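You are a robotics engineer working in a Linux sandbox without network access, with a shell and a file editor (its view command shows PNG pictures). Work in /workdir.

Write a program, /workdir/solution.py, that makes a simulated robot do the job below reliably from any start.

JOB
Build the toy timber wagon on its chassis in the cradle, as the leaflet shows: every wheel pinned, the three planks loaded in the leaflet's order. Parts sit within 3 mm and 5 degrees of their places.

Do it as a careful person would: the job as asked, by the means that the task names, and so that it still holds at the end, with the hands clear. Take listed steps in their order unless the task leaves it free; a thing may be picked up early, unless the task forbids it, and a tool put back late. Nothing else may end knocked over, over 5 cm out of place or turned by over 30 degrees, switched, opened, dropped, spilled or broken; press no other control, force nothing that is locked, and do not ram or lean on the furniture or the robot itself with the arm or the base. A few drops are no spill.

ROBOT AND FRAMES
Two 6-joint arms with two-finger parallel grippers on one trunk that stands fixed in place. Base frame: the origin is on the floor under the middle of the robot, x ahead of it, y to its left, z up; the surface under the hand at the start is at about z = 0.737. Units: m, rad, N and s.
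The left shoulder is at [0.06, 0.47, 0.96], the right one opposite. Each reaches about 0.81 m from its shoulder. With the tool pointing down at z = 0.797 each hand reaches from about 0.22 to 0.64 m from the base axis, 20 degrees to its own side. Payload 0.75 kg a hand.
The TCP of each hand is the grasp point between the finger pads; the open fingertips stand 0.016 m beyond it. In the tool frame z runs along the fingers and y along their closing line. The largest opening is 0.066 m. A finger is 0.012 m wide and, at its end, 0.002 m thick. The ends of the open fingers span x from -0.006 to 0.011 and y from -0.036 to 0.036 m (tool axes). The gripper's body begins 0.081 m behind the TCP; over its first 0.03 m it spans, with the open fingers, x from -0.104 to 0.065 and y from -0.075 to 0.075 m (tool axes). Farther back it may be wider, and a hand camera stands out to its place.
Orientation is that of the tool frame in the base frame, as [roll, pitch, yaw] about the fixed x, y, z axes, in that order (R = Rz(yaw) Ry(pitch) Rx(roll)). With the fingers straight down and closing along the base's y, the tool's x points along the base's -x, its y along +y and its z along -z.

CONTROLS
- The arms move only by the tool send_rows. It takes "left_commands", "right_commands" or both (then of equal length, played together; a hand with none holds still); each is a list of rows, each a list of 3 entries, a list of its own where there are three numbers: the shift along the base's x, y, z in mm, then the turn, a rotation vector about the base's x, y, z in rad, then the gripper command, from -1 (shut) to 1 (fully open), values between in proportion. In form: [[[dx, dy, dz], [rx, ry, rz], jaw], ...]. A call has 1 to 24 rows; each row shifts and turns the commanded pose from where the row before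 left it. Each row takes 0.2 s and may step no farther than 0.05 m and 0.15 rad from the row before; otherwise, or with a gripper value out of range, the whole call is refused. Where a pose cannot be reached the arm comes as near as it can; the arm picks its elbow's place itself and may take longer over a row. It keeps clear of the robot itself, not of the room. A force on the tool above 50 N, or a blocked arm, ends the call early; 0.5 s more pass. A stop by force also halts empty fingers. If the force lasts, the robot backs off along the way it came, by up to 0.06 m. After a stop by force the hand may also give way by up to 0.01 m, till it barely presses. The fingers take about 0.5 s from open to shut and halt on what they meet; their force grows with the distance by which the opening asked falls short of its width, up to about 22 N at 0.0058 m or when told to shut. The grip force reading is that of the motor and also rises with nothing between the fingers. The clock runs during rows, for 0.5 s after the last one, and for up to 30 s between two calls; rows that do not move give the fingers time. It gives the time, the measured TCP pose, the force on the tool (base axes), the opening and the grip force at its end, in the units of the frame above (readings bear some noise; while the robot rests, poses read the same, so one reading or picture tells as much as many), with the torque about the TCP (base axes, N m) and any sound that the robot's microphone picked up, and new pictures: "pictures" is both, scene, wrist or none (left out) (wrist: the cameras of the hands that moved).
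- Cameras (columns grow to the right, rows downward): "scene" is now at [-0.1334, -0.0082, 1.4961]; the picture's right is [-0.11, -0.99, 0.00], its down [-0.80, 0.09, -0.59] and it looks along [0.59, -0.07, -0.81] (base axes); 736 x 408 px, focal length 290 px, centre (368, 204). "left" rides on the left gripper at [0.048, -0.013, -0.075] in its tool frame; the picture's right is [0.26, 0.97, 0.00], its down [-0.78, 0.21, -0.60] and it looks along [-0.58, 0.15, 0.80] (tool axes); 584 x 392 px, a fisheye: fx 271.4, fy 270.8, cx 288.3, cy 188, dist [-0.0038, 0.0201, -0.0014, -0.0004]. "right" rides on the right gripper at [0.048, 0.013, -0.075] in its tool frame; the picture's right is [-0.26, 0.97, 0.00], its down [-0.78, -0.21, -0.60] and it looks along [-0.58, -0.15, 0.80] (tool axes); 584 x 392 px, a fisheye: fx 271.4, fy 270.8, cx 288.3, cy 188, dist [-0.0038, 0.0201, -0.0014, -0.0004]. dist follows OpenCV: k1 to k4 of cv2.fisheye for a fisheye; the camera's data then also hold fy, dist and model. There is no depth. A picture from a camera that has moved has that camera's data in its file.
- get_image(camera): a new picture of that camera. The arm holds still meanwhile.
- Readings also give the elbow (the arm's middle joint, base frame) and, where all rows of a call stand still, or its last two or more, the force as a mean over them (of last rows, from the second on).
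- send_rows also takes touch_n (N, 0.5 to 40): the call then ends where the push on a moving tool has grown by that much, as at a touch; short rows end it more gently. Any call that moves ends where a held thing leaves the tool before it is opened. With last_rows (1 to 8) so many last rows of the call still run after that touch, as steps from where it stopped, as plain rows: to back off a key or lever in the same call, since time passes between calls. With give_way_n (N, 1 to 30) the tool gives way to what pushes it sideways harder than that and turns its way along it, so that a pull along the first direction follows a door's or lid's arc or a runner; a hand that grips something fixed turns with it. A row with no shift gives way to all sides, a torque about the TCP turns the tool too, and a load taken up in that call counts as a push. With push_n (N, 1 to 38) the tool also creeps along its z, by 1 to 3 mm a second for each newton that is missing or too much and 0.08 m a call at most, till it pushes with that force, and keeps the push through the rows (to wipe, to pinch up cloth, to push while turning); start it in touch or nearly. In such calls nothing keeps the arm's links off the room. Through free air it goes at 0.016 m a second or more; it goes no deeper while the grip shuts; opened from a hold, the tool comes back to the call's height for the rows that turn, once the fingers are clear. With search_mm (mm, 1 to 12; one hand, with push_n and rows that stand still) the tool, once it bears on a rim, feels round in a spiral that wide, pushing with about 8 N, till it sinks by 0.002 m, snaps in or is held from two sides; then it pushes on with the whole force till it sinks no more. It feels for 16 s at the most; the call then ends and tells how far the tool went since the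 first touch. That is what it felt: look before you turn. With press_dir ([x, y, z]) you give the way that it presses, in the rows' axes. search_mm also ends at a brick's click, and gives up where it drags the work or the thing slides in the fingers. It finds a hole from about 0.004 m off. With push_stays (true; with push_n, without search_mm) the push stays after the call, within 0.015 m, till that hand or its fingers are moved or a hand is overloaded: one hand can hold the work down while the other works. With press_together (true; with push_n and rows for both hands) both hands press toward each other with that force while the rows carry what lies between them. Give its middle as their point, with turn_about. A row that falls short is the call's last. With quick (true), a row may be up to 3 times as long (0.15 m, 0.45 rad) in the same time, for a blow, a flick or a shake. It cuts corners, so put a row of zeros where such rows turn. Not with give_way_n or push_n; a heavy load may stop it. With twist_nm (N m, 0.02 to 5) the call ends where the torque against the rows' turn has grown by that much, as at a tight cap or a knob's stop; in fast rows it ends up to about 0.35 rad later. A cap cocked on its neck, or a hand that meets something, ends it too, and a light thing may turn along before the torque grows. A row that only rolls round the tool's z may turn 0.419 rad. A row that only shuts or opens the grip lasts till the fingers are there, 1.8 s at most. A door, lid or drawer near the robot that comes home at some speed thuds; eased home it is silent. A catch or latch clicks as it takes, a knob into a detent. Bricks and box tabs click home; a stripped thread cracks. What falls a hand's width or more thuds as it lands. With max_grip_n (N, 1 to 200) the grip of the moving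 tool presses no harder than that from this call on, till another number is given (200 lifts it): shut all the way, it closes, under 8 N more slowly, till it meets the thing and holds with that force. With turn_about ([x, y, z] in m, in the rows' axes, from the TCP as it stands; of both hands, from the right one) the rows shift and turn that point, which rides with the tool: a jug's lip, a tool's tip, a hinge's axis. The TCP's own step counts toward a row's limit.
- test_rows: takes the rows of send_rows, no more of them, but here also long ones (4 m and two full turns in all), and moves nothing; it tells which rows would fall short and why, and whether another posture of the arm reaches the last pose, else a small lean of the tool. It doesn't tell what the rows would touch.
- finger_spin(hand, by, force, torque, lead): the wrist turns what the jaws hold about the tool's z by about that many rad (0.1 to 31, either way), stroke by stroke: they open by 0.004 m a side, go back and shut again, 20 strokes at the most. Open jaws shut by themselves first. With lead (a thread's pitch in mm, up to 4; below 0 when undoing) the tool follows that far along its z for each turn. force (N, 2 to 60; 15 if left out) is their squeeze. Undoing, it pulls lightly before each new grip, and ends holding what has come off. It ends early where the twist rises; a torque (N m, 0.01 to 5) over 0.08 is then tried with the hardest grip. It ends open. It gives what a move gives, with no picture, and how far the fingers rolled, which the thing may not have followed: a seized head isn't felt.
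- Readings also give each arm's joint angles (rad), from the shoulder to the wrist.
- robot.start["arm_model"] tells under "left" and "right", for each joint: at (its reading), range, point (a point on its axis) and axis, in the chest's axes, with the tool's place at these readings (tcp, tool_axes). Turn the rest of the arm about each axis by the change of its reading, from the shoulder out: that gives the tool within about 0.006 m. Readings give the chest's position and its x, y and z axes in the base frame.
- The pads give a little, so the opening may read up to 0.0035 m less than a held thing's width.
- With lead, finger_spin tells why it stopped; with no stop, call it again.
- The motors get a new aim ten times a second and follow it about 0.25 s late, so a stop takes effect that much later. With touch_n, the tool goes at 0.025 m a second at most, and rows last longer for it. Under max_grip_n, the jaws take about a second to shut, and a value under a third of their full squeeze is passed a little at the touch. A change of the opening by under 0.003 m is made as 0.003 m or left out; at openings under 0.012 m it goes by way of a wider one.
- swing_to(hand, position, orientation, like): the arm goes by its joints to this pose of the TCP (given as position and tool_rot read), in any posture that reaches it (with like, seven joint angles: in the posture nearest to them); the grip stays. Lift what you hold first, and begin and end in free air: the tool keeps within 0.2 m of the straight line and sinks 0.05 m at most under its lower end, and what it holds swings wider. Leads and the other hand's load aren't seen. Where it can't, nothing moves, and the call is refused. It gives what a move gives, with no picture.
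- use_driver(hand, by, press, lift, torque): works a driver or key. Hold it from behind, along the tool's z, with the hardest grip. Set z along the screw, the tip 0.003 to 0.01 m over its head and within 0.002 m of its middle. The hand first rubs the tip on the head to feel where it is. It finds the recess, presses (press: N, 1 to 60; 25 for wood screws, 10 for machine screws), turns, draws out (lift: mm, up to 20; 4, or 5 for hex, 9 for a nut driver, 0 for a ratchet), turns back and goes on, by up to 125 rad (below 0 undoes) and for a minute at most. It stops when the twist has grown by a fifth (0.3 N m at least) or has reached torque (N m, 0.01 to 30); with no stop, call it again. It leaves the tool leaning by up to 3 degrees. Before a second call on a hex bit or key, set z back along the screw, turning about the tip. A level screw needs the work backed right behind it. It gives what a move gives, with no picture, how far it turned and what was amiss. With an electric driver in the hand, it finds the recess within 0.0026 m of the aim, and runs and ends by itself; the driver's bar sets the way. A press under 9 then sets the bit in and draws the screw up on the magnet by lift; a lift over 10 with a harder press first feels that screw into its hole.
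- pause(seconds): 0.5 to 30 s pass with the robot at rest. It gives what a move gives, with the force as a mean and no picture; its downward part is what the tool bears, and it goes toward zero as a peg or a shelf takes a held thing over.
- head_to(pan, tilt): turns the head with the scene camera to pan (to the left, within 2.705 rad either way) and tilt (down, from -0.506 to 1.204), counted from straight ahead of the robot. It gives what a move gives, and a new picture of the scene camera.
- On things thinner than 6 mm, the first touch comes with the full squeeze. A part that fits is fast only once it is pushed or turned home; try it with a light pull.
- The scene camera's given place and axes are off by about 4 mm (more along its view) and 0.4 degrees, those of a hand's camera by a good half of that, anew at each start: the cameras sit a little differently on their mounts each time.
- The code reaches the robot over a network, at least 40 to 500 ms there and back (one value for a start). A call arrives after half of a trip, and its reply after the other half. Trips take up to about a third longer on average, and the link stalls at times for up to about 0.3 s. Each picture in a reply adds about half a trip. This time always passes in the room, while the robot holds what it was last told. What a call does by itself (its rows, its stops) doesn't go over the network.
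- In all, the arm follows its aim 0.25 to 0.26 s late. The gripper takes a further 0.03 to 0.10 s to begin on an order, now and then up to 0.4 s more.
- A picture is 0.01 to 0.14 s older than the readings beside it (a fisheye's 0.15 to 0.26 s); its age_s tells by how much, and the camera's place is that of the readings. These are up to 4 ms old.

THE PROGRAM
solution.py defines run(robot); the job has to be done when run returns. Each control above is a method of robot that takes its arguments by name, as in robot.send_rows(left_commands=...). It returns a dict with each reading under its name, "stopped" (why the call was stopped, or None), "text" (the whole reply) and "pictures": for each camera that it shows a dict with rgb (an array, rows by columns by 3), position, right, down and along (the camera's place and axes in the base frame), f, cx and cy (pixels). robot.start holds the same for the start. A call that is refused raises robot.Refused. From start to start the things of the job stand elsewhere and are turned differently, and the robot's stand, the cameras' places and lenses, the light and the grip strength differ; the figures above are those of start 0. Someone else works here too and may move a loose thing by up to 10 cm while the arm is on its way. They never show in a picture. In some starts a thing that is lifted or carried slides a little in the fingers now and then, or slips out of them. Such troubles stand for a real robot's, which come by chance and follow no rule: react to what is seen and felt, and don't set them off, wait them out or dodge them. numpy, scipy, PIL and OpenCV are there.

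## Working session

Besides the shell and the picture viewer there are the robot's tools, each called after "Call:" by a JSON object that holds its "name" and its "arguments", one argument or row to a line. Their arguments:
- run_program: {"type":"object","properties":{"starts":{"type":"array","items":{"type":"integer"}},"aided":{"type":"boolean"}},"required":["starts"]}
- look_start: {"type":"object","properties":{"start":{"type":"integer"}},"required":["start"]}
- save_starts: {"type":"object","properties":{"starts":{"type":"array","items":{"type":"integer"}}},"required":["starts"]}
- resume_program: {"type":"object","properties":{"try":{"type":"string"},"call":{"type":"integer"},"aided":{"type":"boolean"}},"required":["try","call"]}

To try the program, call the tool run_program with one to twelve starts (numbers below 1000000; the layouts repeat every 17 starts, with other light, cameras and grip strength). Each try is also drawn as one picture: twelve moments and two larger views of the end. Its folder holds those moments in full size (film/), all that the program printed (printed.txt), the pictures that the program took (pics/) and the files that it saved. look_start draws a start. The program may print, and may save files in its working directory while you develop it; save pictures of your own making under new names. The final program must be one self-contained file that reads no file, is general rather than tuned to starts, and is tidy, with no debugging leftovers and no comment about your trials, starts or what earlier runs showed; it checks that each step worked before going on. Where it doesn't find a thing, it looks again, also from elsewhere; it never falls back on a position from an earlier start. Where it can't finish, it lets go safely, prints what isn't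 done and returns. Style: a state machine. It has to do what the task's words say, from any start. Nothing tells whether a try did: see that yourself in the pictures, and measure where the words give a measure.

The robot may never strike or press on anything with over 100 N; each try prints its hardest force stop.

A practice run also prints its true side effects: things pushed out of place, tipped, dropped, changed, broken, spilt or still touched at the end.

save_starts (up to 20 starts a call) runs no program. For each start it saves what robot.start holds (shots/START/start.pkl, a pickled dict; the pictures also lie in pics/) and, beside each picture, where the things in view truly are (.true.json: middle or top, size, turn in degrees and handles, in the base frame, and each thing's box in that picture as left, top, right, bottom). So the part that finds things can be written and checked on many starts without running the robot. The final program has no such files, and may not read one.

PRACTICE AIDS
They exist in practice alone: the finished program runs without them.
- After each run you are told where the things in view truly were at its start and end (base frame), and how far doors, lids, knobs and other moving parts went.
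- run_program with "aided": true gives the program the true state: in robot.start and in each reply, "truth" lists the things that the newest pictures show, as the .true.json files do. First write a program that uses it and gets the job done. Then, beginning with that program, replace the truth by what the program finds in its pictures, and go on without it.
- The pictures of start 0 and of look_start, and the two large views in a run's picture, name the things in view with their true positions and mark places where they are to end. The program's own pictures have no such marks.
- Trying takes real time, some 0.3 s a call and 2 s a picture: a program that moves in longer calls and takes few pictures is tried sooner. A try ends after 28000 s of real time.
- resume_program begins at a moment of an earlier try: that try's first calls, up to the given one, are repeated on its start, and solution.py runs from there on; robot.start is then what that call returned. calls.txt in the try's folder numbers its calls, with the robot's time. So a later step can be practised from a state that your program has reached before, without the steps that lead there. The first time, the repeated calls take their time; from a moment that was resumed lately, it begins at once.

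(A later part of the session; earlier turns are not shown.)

View /workdir/v/a.png

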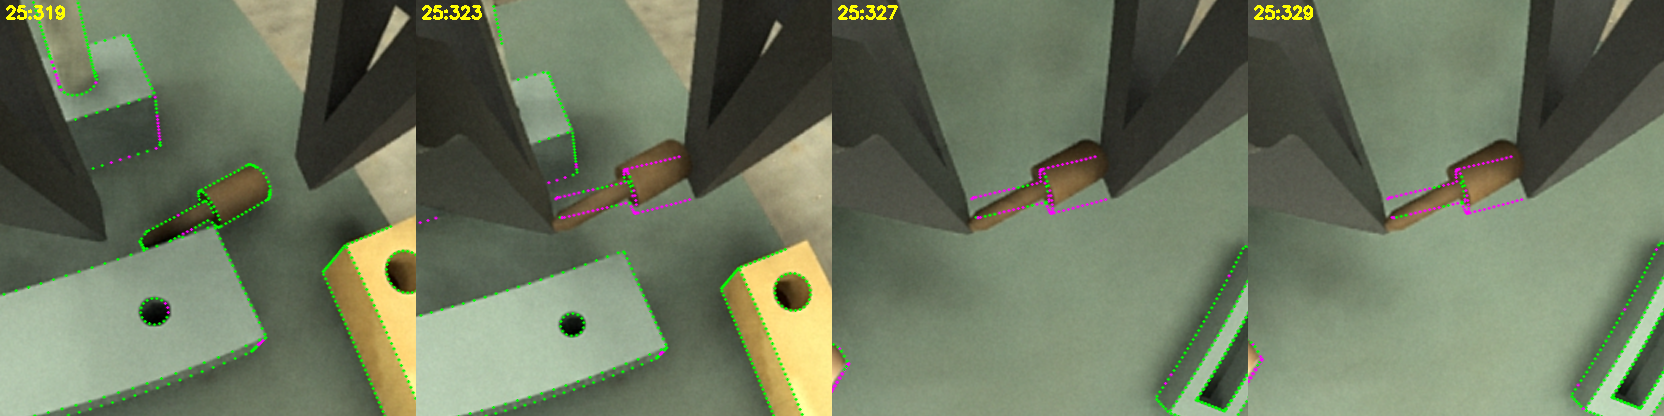

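```bash
cd /workdir && ls && wc -l src/*.py
```

```text
bm.py
data
dev.py
ed.py
exp
fd.py
lay.py
lg.py
mb.py
mc.py
mk.sh
mont.py
old
pics
rs.py
runs
shots
show.sh
solution.py
src
start0
sv.py
t11.py
t12.py
t13.py
t14.py
t15.py
t16.py
t17.py
t18.py
t19.py
t20.py
t21.py
t22.py
t23.py
t24.py
t25.py
t26.py
t27.py
t28.py
t29.py
t30.py
t31.py
t32.py
t33.py
t34.py
t35.py
t36.py
t37.py
t38.py
tr.py
v
wb.py
    18 src/00_head.py
   182 src/10_geom.py
    90 src/20_model.py
   183 src/25_kit.py
   225 src/30_vision.py
    80 src/40_kin.py
    89 src/45_site.py
   209 src/50_arm.py
   121 src/60_survey.py
   149 src/65_find.py
   102 src/67_look.py
   135 src/70_plan.py
   193 src/75_handle.py
    76 src/80_board.py
   247 src/90_main.py
  2099 total
```

```bash
cd /workdir && cat src/00_head.py src/10_geom.py src/20_model.py src/25_kit.py
```

```text
"""Builds the toy timber wagon on its chassis.

Lengths are in mm. The work frame is that of the jig board: its origin lies on the board between the
stands of the large wheels, x points to the leaflet, y to the left and z up.
"""
import contextlib
import copy
import functools
import itertools

import cv2
import numpy as np
from scipy.optimize import least_squares
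from scipy.spatial.transform import Rotation

RNG = np.random.default_rng(0)
DEG = np.pi / 180
X, Y, Z = np.eye(3)


# ---------------------------------------------------------------- geometry

def pose(p=(0, 0, 0), R=None):
    T = np.eye(4)
    T[:3, 3] = p
    if R is not None:
        T[:3, :3] = R
    return T


def rot(v):
    return cv2.Rodrigues(np.asarray(v, float))[0]


def rotvec(R):
    return Rotation.from_matrix(R[:3, :3]).as_rotvec()


def turn(axis, degrees):
    return pose(R=rot(axis * degrees * DEG))


def inv(T):
    return pose(-T[:3, 3] @ T[:3, :3], T[:3, :3].T)


def apply(T, P):
    if T.ndim > 2:
        return P @ np.swapaxes(T[:, :3, :3], 1, 2) + T[:, None, :3, 3]
    return np.asarray(P) @ T[:3, :3].T + T[:3, 3]


def norm(v):
    return np.sqrt(np.einsum("...i,...i", v, v))


def unit(v):
    return v / (norm(v)[..., None] + 1e-12)


def angle(a, b):
    return np.arccos(np.clip(unit(a) @ unit(b), -1, 1)) / DEG


def from_twist(d):
    return pose(d[:3], rot(d[3:]))


def to_twist(T):
    return np.r_[T[:3, 3], rotvec(T)]


def swing(a, b):
    """The least rotation that takes direction a to direction b."""
    axis = np.cross(a, b)
    if norm(axis) < 1e-9:
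        axis = np.cross(a, (0.6, 0.8, 0.1))
    return rot(unit(axis) * angle(a, b) * DEG)


def about(point, R):
    return pose(point - R @ point, R)


def blend(A, B, share):
    R = rot(rotvec(B[:3, :3] @ A[:3, :3].T) * share) @ A[:3, :3]
    return pose(A[:3, 3] + (B[:3, 3] - A[:3, 3]) * share, R)


def ramp(x, easy, hard):
    """A cost that is 0 on the easy side of one value, grows to 1 at the hard one and is endless beyond."""
    share = np.maximum((x - easy) / (hard - easy), 0)
    return np.where(share > 1, np.inf, share ** 2)


def first(pair):
    return pair[0]


def along(a, b, step):
    """Evenly spread points on a segment, with its direction at each."""
    n = int(np.clip(norm(b - a) / step + 0.5, 1, 60))
    return a + np.outer((np.arange(n) + 0.5) / n, b - a), np.tile(unit(b - a), (n, 1))


class Block:
    """A convex solid with six faces. Its corners are numbered by the bits of their x, y and z side."""
    FACES = np.array([(0, 1, 3, 2), (4, 6, 7, 5), (0, 4, 5, 1), (2, 3, 7, 6), (0, 2, 6, 4), (1, 5, 7, 3)])
    EDGES = [(i, i | bit) for i in range(8) for bit in (1, 2, 4) if not i & bit]

    def __init__(self, paint, corners):
        self.paint, self.corners = paint, np.asarray(corners, float)
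        self.centre = self.corners.mean(0)
        self.radius = norm(self.corners - self.centre).max()
        quads = self.corners[self.FACES]
        normals = unit(np.cross(quads[:, 2] - quads[:, 0], quads[:, 3] - quads[:, 1]))
        self.normals = normals * np.sign((normals * (quads.mean(1) - self.centre)).sum(1))[:, None]
        self.offsets = (self.normals * quads.mean(1)).sum(1)

    def hit(self, eye, rays):
        slope = rays @ self.normals.T
        t = (self.offsets - self.normals @ eye) / np.where(slope == 0, 1e-12, slope)
        enter = np.where(slope < 0, t, -np.inf)
        near, far = enter.max(1), np.where(slope >= 0, t, np.inf).min(1)
        return np.where((near < far) & (near > 0), near, np.inf), self.normals[enter.argmax(1)]

    def outline(self, eye, step):
        return [along(self.corners[i], self.corners[j], step) for i, j in self.EDGES]

    def skin(self, steps):
        """Points all over the faces."""
        sides = [norm(self.corners[bit] - self.corners[0]) for bit in (4, 2, 1)]
        u = np.array(list(itertools.product(*[np.linspace(0, 1, int(a / b) + 2) for a, b in zip(sides, steps)])))
        u = u[((u == 0) | (u == 1)).any(1)]
        bits = np.array(list(itertools.product((0, 1), repeat=3)))
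        return np.where(bits, u[:, None], 1 - u[:, None]).prod(-1) @ self.corners


class Cone:
    """A cone frustum from point a with radius ra to point b with radius rb."""

    def __init__(self, paint, a, b, ra, rb):
        self.paint, self.a, self.b, self.ra, self.rb = paint, np.asarray(a, float), np.asarray(b, float), ra, rb
        self.length, self.axis = norm(self.b - self.a), unit(self.b - self.a)
        self.taper = (rb - ra) / self.length
        self.centre, self.radius = (self.a + self.b) / 2, np.hypot(self.length / 2, max(ra, rb))

    def hit(self, eye, rays):
        h, dh = (eye - self.a) @ self.axis, rays @ self.axis + 1e-12
        side, dside = eye - self.a - h * self.axis, rays - np.outer(dh, self.axis)
        r, dr = self.ra + self.taper * h, self.taper * dh
        qa, qb = (dside ** 2).sum(1) - dr ** 2 + 1e-12, dside @ side - r * dr
        root = qb ** 2 - qa * (side @ side - r ** 2)
        t = (-qb - np.sqrt(np.maximum(root, 0))) / qa
        normal = unit(unit(side + t[:, None] * dside) - self.taper * self.axis)
        t = np.where((root > 0) & (t > 0) & (abs(h + t * dh - self.length / 2) <= self.length / 2), t, np.inf)
        if not 0 < h < self.length:
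            level, rim, way = (0, self.ra, -1) if h <= 0 else (self.length, self.rb, 1)
            cap = (level - h) / dh
            on = (cap > 0) & (norm(side + cap[:, None] * dside) < rim)
            t[on], normal[on] = cap[on], way * self.axis
        return t, normal

    def outline(self, eye, step):
        h = (eye - self.a) @ self.axis
        side = eye - self.a - h * self.axis + 1e-6 * np.cross(self.axis, (0.6, 0.8, 0.1))
        u = unit(side)
        v = np.cross(self.axis, u)
        lines = []
        for middle, r in ((self.a, self.ra), (self.b, self.rb))[int(self.length < 0.3):]:
            n = int(np.clip(2 * np.pi * r / step, 8, 90))
            c, s = np.cos(np.arange(n) * 2 * np.pi / n)[:, None], np.sin(np.arange(n) * 2 * np.pi / n)[:, None]
            lines.append((middle + r * (c * u + s * v), c * v - s * u))
        c = (self.ra + self.taper * h) / norm(side)
        if abs(c) < 1 and self.length > 0.5 * step:
            for s in (np.sqrt(1 - c * c), -np.sqrt(1 - c * c)):
                lines.append(along(self.a + self.ra * (c * u + s * v), self.b + self.rb * (c * u + s * v), step))
        return lines


def box(paint, xs, ys, zs, scale=1.0):
    return [Block(paint, np.array(list(itertools.product(xs, ys, zs))) * scale)]


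def lathe(paint, origin, axis, profile, scale=1.0):
    """Turned solids from a profile of (place along the axis, radius) pairs."""
    return [Cone(paint, (origin + axis * h0) * scale, (origin + axis * h1) * scale, r0 * scale, r1 * scale)
            for (h0, r0), (h1, r1) in zip(profile, profile[1:]) if h1 > h0]


def hole(origin, axis, radius, scale):
    return lathe("hole", origin, axis, [(-0.1, radius), (0.05, radius)], scale)


class Body:
    def __init__(self, name, solids, place=None):
        self.name, self.solids, self.pose = name, solids, place

    def moved(self, place):
        return Body(self.name, self.solids, place)


# ---------------------------------------------------------------- models of the kit and the hand
# The kit's sizes are those of its drawing; one scale, measured at the start, applies to all of them.

def tint_of(rgb):
    """Brightness and two hues on a log scale. The highlights, which the cameras squeeze, are spread again."""
    mix = np.float32([(0.3, 1, 0), (0.5, -1, -1), (0.2, 0, 1)])
    return (np.log(rgb + 14) - 0.3 * np.log(1 - (rgb / 290) ** 4)) @ mix


LENS_CIRCLE = 290
COLOURS = {"room": (120, 110, 100), "robot": (40, 38, 38), "finger": (42, 40, 38), "board": (126, 138, 119),
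           "fixture": (140, 151, 135), "bench": (211, 185, 128), "paper": (218, 212, 195), "blue": (85, 110, 165),
           "wood": (220, 187, 140), "hole": (55, 37, 24), "yellow": (200, 158, 36), "red": (168, 48, 40),
           "pin": (107, 78, 60), "stake": (205, 196, 172), "dark": (143, 104, 80), "pale": (238, 225, 180),
           "reddish": (212, 142, 94)}
PAINT = {name: number for number, name in enumerate(COLOURS)}
TINTS = tint_of(np.float32(list(COLOURS.values())))
TINT_WEIGHT = np.array([0.45, 1, 1])

AXLES = ((-38, 32), (98, 40))
AXLE_END, SHOULDER, PIN_HOLE, DECK, STAKE_HOLE = 89, 42, 78, 66, 28.5
RACK_X, PIN_RACK, STAKE_RACK, RACK_TOP = (-115, -70, -25, 20), -275, -340, 24
BOARD_X, BOARD_Y, BENCH = (-185, 155), (-430, 430), -12
ORIGIN = np.zeros(3)
FINGERTIP = np.array([3.8, 0, 16])
WIDEST = 66


def chassis_solids(s):
    solids = box("blue", (-72, 132), (-22, 22), (52, DECK), s) + box("blue", (-102, -72), (-8, 8), (54, 64), s)
    solids += hole((-93, 0, 64), Z, 3, s)
    for x, z in AXLES:
        solids += box("blue", (x - 11, x + 11), (-SHOULDER, SHOULDER), (z - 11, 52), s)
        for side in (1, -1):
            solids += lathe("wood", (x, 0, z), side * Y, [(SHOULDER, 7), (AXLE_END - 4, 7), (AXLE_END, 4.8)], s)
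            solids += hole((x, side * PIN_HOLE, z + 7), Z, 2.5, s)
            solids += lathe("wood", (x, side * 12, DECK), Z, [(0, 4), (8, 4), (12, 2.8)], s)
    return solids


def jig_solids(s):
    solids = box("board", BOARD_X, BOARD_Y, (BENCH, 0), s) + box("fixture", (-18, 78), (-22, 22), (0, 52), s)
    for side in (1, -1):
        solids += box("fixture", (-10, 70), (side * 22.5, side * 34), (0, 62), s)
        for x, half in ((-100, 33), (0, 36.6)):
            solids += box("fixture", (x - half, x + half), (side * 190, side * 220), (0, 12), s)
            solids += box("hole", (x - half + 8, x + half - 8), (side * 197.4, side * 212.6), (11.9, 12.05), s)
        solids += box("fixture", (side * 55 - 55, side * 55 - 45), (262, 394), (0, 8), s)
        solids += box("fixture", (82, 132), (side * 55 + 264, side * 55 + 276), (0, 8), s)
    for y in (PIN_RACK, STAKE_RACK):
        solids += box("fixture", (-133, 38), (y - 13, y + 13), (0, RACK_TOP), s)
    for x in RACK_X:
        solids += hole((x, PIN_RACK, RACK_TOP), Z, 2.7, s) + hole((x, STAKE_RACK, RACK_TOP), Z, 5.3, s)
    return solids


def room_solids(s):
    """The bench and the slope on which the leaflet stands, around the board's first place."""
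    slope = [(x + 0.55 * (z - BENCH), y, z) for x in (183, 260) for y in (-300, 300) for z in (BENCH, 270)]
    return box("bench", (-201, 570), (-610, 610), (BENCH - 0.5, BENCH), s) + [Block("paper", slope)]


def stand_solids():
    """The robot's own plate and the feet of its arms, in the base frame."""
    solids = box("robot", (-300, 170), (-620, 620), (780, 833))
    return solids + sum((lathe("robot", (60, side * 470, 833), Z, [(0, 85), (160, 70)]) for side in (1, -1)), [])


def finger_solids(gap, paint="robot", grow=0.0):
    sections = ((-45, (-22.4, 21.2), (5.7, 27.4)), (FINGERTIP[2] + grow, (-1.2, 8.8), (0, 1.5)))
    return [Block(paint, [(xs[i] + grow * (2 * i - 1), side * (gap / 2 + ys[j] + grow * (2 * j - 1)), z)
                          for i in (0, 1) for j in (0, 1) for z, xs, ys in sections]) for side in (1, -1)]


def palm_solids(gap):
    """The roots of the fingers and the rail that they run on."""
    solids = box("robot", (-27, 27), (-75, 75), (-103, -78))
    for side in (1, -1):
        solids += box("robot", (-25, 29), (side * (gap / 2 + 4.5), side * (gap / 2 + 30)), (-78, -44))
    return solids


def housing_solids(side):
    """The two cameras on a hand, and its motors up to the wrist."""
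    return (box("robot", (42, 65), (side * 3, side * 27), (-95, -69))
            + box("robot", (27, 50), (side * 3, side * 18), (-103, -85))
            + box("robot", (-104, -55), (-22, 22), (-133, -95)) + box("robot", (-55, -20), (-15, 15), (-125, -100))
            + box("robot", (-25, 32), (-20, 20), (-215, -103)))


# ---------------------------------------------------------------- the parts and their seats
# A part's origin is the middle of its thickest piece, and it goes into its seat along its own -z.

class Grip:
    """A way to hold a part. The cost says how ill it suits fitting the part; an endless one is for carrying."""

    def __init__(self, tip, approach, closing, width, cost=np.inf, risk=0):
        R = np.array([np.cross(closing, approach), closing, approach]).T
        self.pose, self.width, self.cost, self.risk = pose(np.array(tip, float) - R @ FINGERTIP, R), width, cost, risk
        self.closed = self

    def askew(self, pivot, degrees, width):
        """The hand comes turned about the part's x direction, and the part turns to its pads as they close."""
        grip = copy.copy(self)
        grip.pose, grip.width = about(pivot, rot(X * degrees * DEG)) @ self.pose, width
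        grip.risk += 1 + abs(degrees) / 25
        return grip

    def varied(self):
        """Nearly the same grip, which may fit where this one just does not."""
        grip, shift = copy.copy(self), pose(RNG.uniform(-1.5, 1.5, 3) * (1, 1, 0.5) - Z)
        grip.pose = self.pose @ shift @ about(FINGERTIP, rot(RNG.uniform(-8, 8, 3) * (0.4, 1, 1) * DEG))
        grip.risk += 1
        return grip


def slanted(degrees):
    return np.array([np.sin(degrees * DEG), 0, -np.cos(degrees * DEG)])


def rod_grip(height, radius, degrees, way, cost=np.inf, risk=0):
    """Fingers across a rod at an angle to it, their far corner level with its far side."""
    c = np.cos(degrees * DEG)
    tip = (max(max(radius, 3.8) - 0.3 - 5 * abs(c), 0), 0, height - 6 * c)
    return Grip(tip, slanted(degrees), way * Y, 2 * radius, cost, risk)


def pinches(height, radius, risk):
    """Grips for getting a rod out of a tight place."""
    grips = [rod_grip(height, radius, a, way, risk=risk) for a in (75, 90, 105) for way in (1, -1)]
    return grips + [grip.askew(height * Z, a, grip.width + abs(a) / 3.3)
                    for grip in grips for a in (25, -25, 45, -45, 65, -65)]


def all_round(step):
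    return [turn(Z, a) for a in range(0, 360, step)]


def either_end(turns):
    return turns + [turn(X, 180) @ T for T in turns]


def resting(height, axis=X, degrees=0):
    return pose((0, 0, height)) @ turn(axis, degrees)


class Kind:
    """A sort of part: its shape, the turns that leave it the same, its grips and the ways it can lie.

    It may be put down in the first few of those ways, or into one of its berths in the jig.
    """

    def __init__(self, name, solids, half, turns, grips, rests, few=1):
        self.stands, self.berths = rests[:few], []
        self.name, self.solids, self.half, self.grips, self.rests = name, solids, np.array(half), grips, rests
        self.turns, self.paint, self.round = np.array(turns), solids[0].paint, len(turns) > 4
        self.hull = np.vstack([points for solid in solids for points, _ in solid.outline(1e3 * X, 8)])

    def aligned(self, place, like):
        """Of the poses that look the same as one, the nearest to another."""
        places = place @ self.turns
        return places[(places[:, :3, :3] * like[:3, :3]).sum((1, 2)).argmax()]

    def apart(self, place, other):
        return norm(apply(self.aligned(place, other), self.hull) - apply(other, self.hull)).max()


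def wheel_kind(name, paint, r, s):
    profile = [(-14, 12), (-7, 12), (-7, r - 1.5), (-5.5, r), (5.5, r), (7, r - 1.5), (7, 12), (14, 12)]
    grips = [Grip((0.62 * r * s, 0, 0), -X, Z, 14 * s, 0)]
    grips += [Grip((0, 0, 8 * s + 5 * np.sin(a * DEG)), slanted(a), way * Y, 24 * s, 2.5)
              for a in (20, 40, 55) for way in (1, -1)]
    return Kind(name, lathe(paint, ORIGIN, Z, profile, s), np.array([r, r, 14]) * s, either_end(all_round(8)),
                grips, [resting(14 * s), resting(r * s, X, 90), resting(17 * s, X, 19)])


def pin_kind(s):
    profile = [(-28.2, 1.1), (-25.5, 2.45), (-8.3, 2.45), (-8.3, 5.45), (7.3, 5.45), (8.3, 4.45)]
    grips = [rod_grip(1.5, 5.45 * s, a, -1, ((a - 55) / 25) ** 2) for a in (15, 30, 45, 50, 55, 60)]
    grips += [rod_grip(1.5, 5.45 * s, a, 1, 0.3 + (a / 60) ** 2) for a in (0, 15, 30, 45, 55, 62, 70)]
    grips += [rod_grip(0, 5.45 * s, a, way) for a in (120, 135, 150, 180) for way in (1, -1)]
    lengthwise = [Grip((4.5 * s, y, -10 * s), X, way * Z, 36.5 * s, risk=1 + abs(y) / 3)
                  for y in (0, 3, -3) for way in (1, -1)]
    grips += lengthwise + [grip.askew(-10 * s * Z, a, 37.5 * s) for grip in lengthwise for a in (16, -16)]
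    grips += pinches(0, 5.45 * s, 0) + pinches(-15 * s, 2.45 * s, 1) + pinches(-21 * s, 2.45 * s, 1)
    return Kind("linchpin", lathe("pin", ORIGIN, Z, profile, s), np.array([5.45, 5.45, 28.2]) * s, all_round(10),
                grips, [resting(5.45 * s, Y, 90), resting(8.3 * s, Y, 180), resting(28.2 * s)])


def stake_kind(s):
    profile = [(-32, 3.5), (-30.5, 5), (30.5, 5), (32, 3.5)]
    grips = [rod_grip((20 - a / 5) * s, 5 * s, a, 1, ((a - 20) / 60) ** 2) for a in (0, 15, 30, 45, 55, 65, 75)]
    grips += [rod_grip(8 * s, 5 * s, a, -1, 0.2) for a in (45, 55, 65, 75)]
    grips += pinches(0, 5 * s, 0) + pinches(20 * s, 5 * s, 0.5)
    return Kind("stake", lathe("stake", ORIGIN, Z, profile, s), np.array([5, 5, 32]) * s,
                either_end(all_round(12)), grips, [resting(5 * s, Y, 90), resting(32 * s)])


def bolster_kind(s):
    solids = box("wood", (-40, 40), (-11, 11), (-10, 10), s)
    for side in (1, -1):
        solids += hole((side * STAKE_HOLE, 0, 10), Z, 5.1, s) + hole((side * 12, 0, -10), -Z, 4.2, s)
    grips = [Grip((x + a / 10, 0, a / 20 - 5), slanted(a), way * Y, 22 * s, (a / 80) ** 2 + (x / 40) ** 2)
             for a in (0, 15, 30, 40, 50, 60, 68) for x in (0, -12, -24) for way in (1, -1)]
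    for roll, width in ((0, 22), (90, 20), (180, 22), (270, 20)):
        R = turn(X, roll)[:3, :3]
        grips += [Grip(R @ (-16, 0, -3), R @ slanted(a), R @ Y * way, width * s)
                  for a in (15, 30, 45, 60) for way in (1, -1)]
        grips += [Grip(R @ (0, 0, -2), -R @ Z, R @ Y * way, width * s).askew(ORIGIN, a, 27.5 * s)
                  for a in (20, -20) for way in (1, -1)]
    rests = [resting(10 * s), resting(40 * s, Y, 90), resting(11 * s, X, 90), resting(10 * s, X, 180)]
    return Kind("bolster", solids, np.array([40, 11, 10]) * s, all_round(180), grips, rests, 2)


def plank_kind(paint, s):
    grips = [Grip((x + a / 10, 0, a / 14 - 4.5), slanted(a), way * Y, 44 * s, (a / 70) ** 2 + (x / 40) ** 2)
             for a in (0, 15, 30, 40, 50, 60) for x in (0, -15, -30) for way in (1, -1)]
    return Kind(paint + " plank", box(paint, (-95, 95), (-22, 22), (-6, 6), s), np.array([95, 22, 6]) * s,
                either_end(all_round(180)), grips, [resting(6 * s)])


class Part(Body):
    """One part of the kit. Its pose is None while it is lost or in a hand."""

    def __init__(self, kind, place=None):
        super().__init__(kind.name, kind.solids, place)
        self.kind, self.seat = kind, None
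        self.last_seen, self.searches, self.failed_grips = ORIGIN, 0, []

    def unseat(self):
        if self.seat:
            self.seat.part = self.seat = None

    def lose(self, place):
        self.unseat()
        self.pose, self.last_seen, self.searches = None, place[:3, 3], 0


class Seat:
    """Where a part belongs on the chassis, how far it slides to there, and how much of that is a chamfer."""

    def __init__(self, name, kind, place, depth, chamfer):
        self.name, self.kind, self.place, self.depth, self.chamfer, self.part = name, kind, place, depth, chamfer, None


def kit(s):
    """The seats in the leaflet's order, and the parts. Those with a stand in the jig are first looked for there."""
    def at(x, y, z, axis=X, degrees=0):
        return pose(np.array([x, y, z]) * s) @ turn(axis, degrees)

    pin, bolster, stake = pin_kind(s), bolster_kind(s), stake_kind(s)
    wheels = wheel_kind("small wheel", "yellow", 30, s), wheel_kind("large wheel", "red", 37.8, s)
    planks = [plank_kind(paint, s) for paint in ("dark", "pale", "reddish")]
    ends, sides = list(zip(("front", "rear"), AXLES)), (("right", -1), ("left", 1))
    seats = [Seat(f"{end} {side} wheel", kind, at(x, k * (SHOULDER + 14.5), z, X, -90 * k), 46.5 * s, 4.5)
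             for (end, (x, z)), kind in zip(ends, wheels) for side, k in sides]
    seats += [Seat(f"{end} {side} linchpin", pin, at(x, k * PIN_HOLE, z + 15.3), 20 * s, 2.5)
              for side, k in sides for end, (x, z) in ends[::-1]]
    seats += [Seat(f"{end} bolster", bolster, at(x, 0, DECK + 10, Z, 90), 12 * s, 3.5) for end, (x, _) in ends[::-1]]
    seats += [Seat(f"{end} {side} stake", stake, at(x, k * STAKE_HOLE, DECK + 37), 15 * s, 2)
              for end, (x, _) in ends[::-1] for side, k in sides[::-1]]
    seats += [Seat(kind.name, kind, at(30, 0, DECK + 26 + 12 * i), (49 - 12 * i) * s, 2)
              for i, kind in enumerate(planks)]
    for kind, x in zip(wheels, (-100, 0)):
        kind.berths = [at(x, k * 205, kind.half[0] / s, X, 90) for k in (1, -1)]
    for kind in planks:
        kind.berths = [at(-50, 290, 14), at(-50, 368.5, 14), at(107, 270, 14, Z, 90)]
    stake.berths = [at(x, STAKE_RACK, 41) for x in RACK_X]
    parts = [Part(kind, kind.berths[i]) for i, kind in enumerate(planks)]
    parts += [Part(kind, berth) for kind in wheels for berth in kind.berths] + [Part(bolster) for _ in range(2)]
    return seats, parts + [Part(stake, berth) for berth in stake.berths] + [Part(pin) for _ in range(4)]
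```

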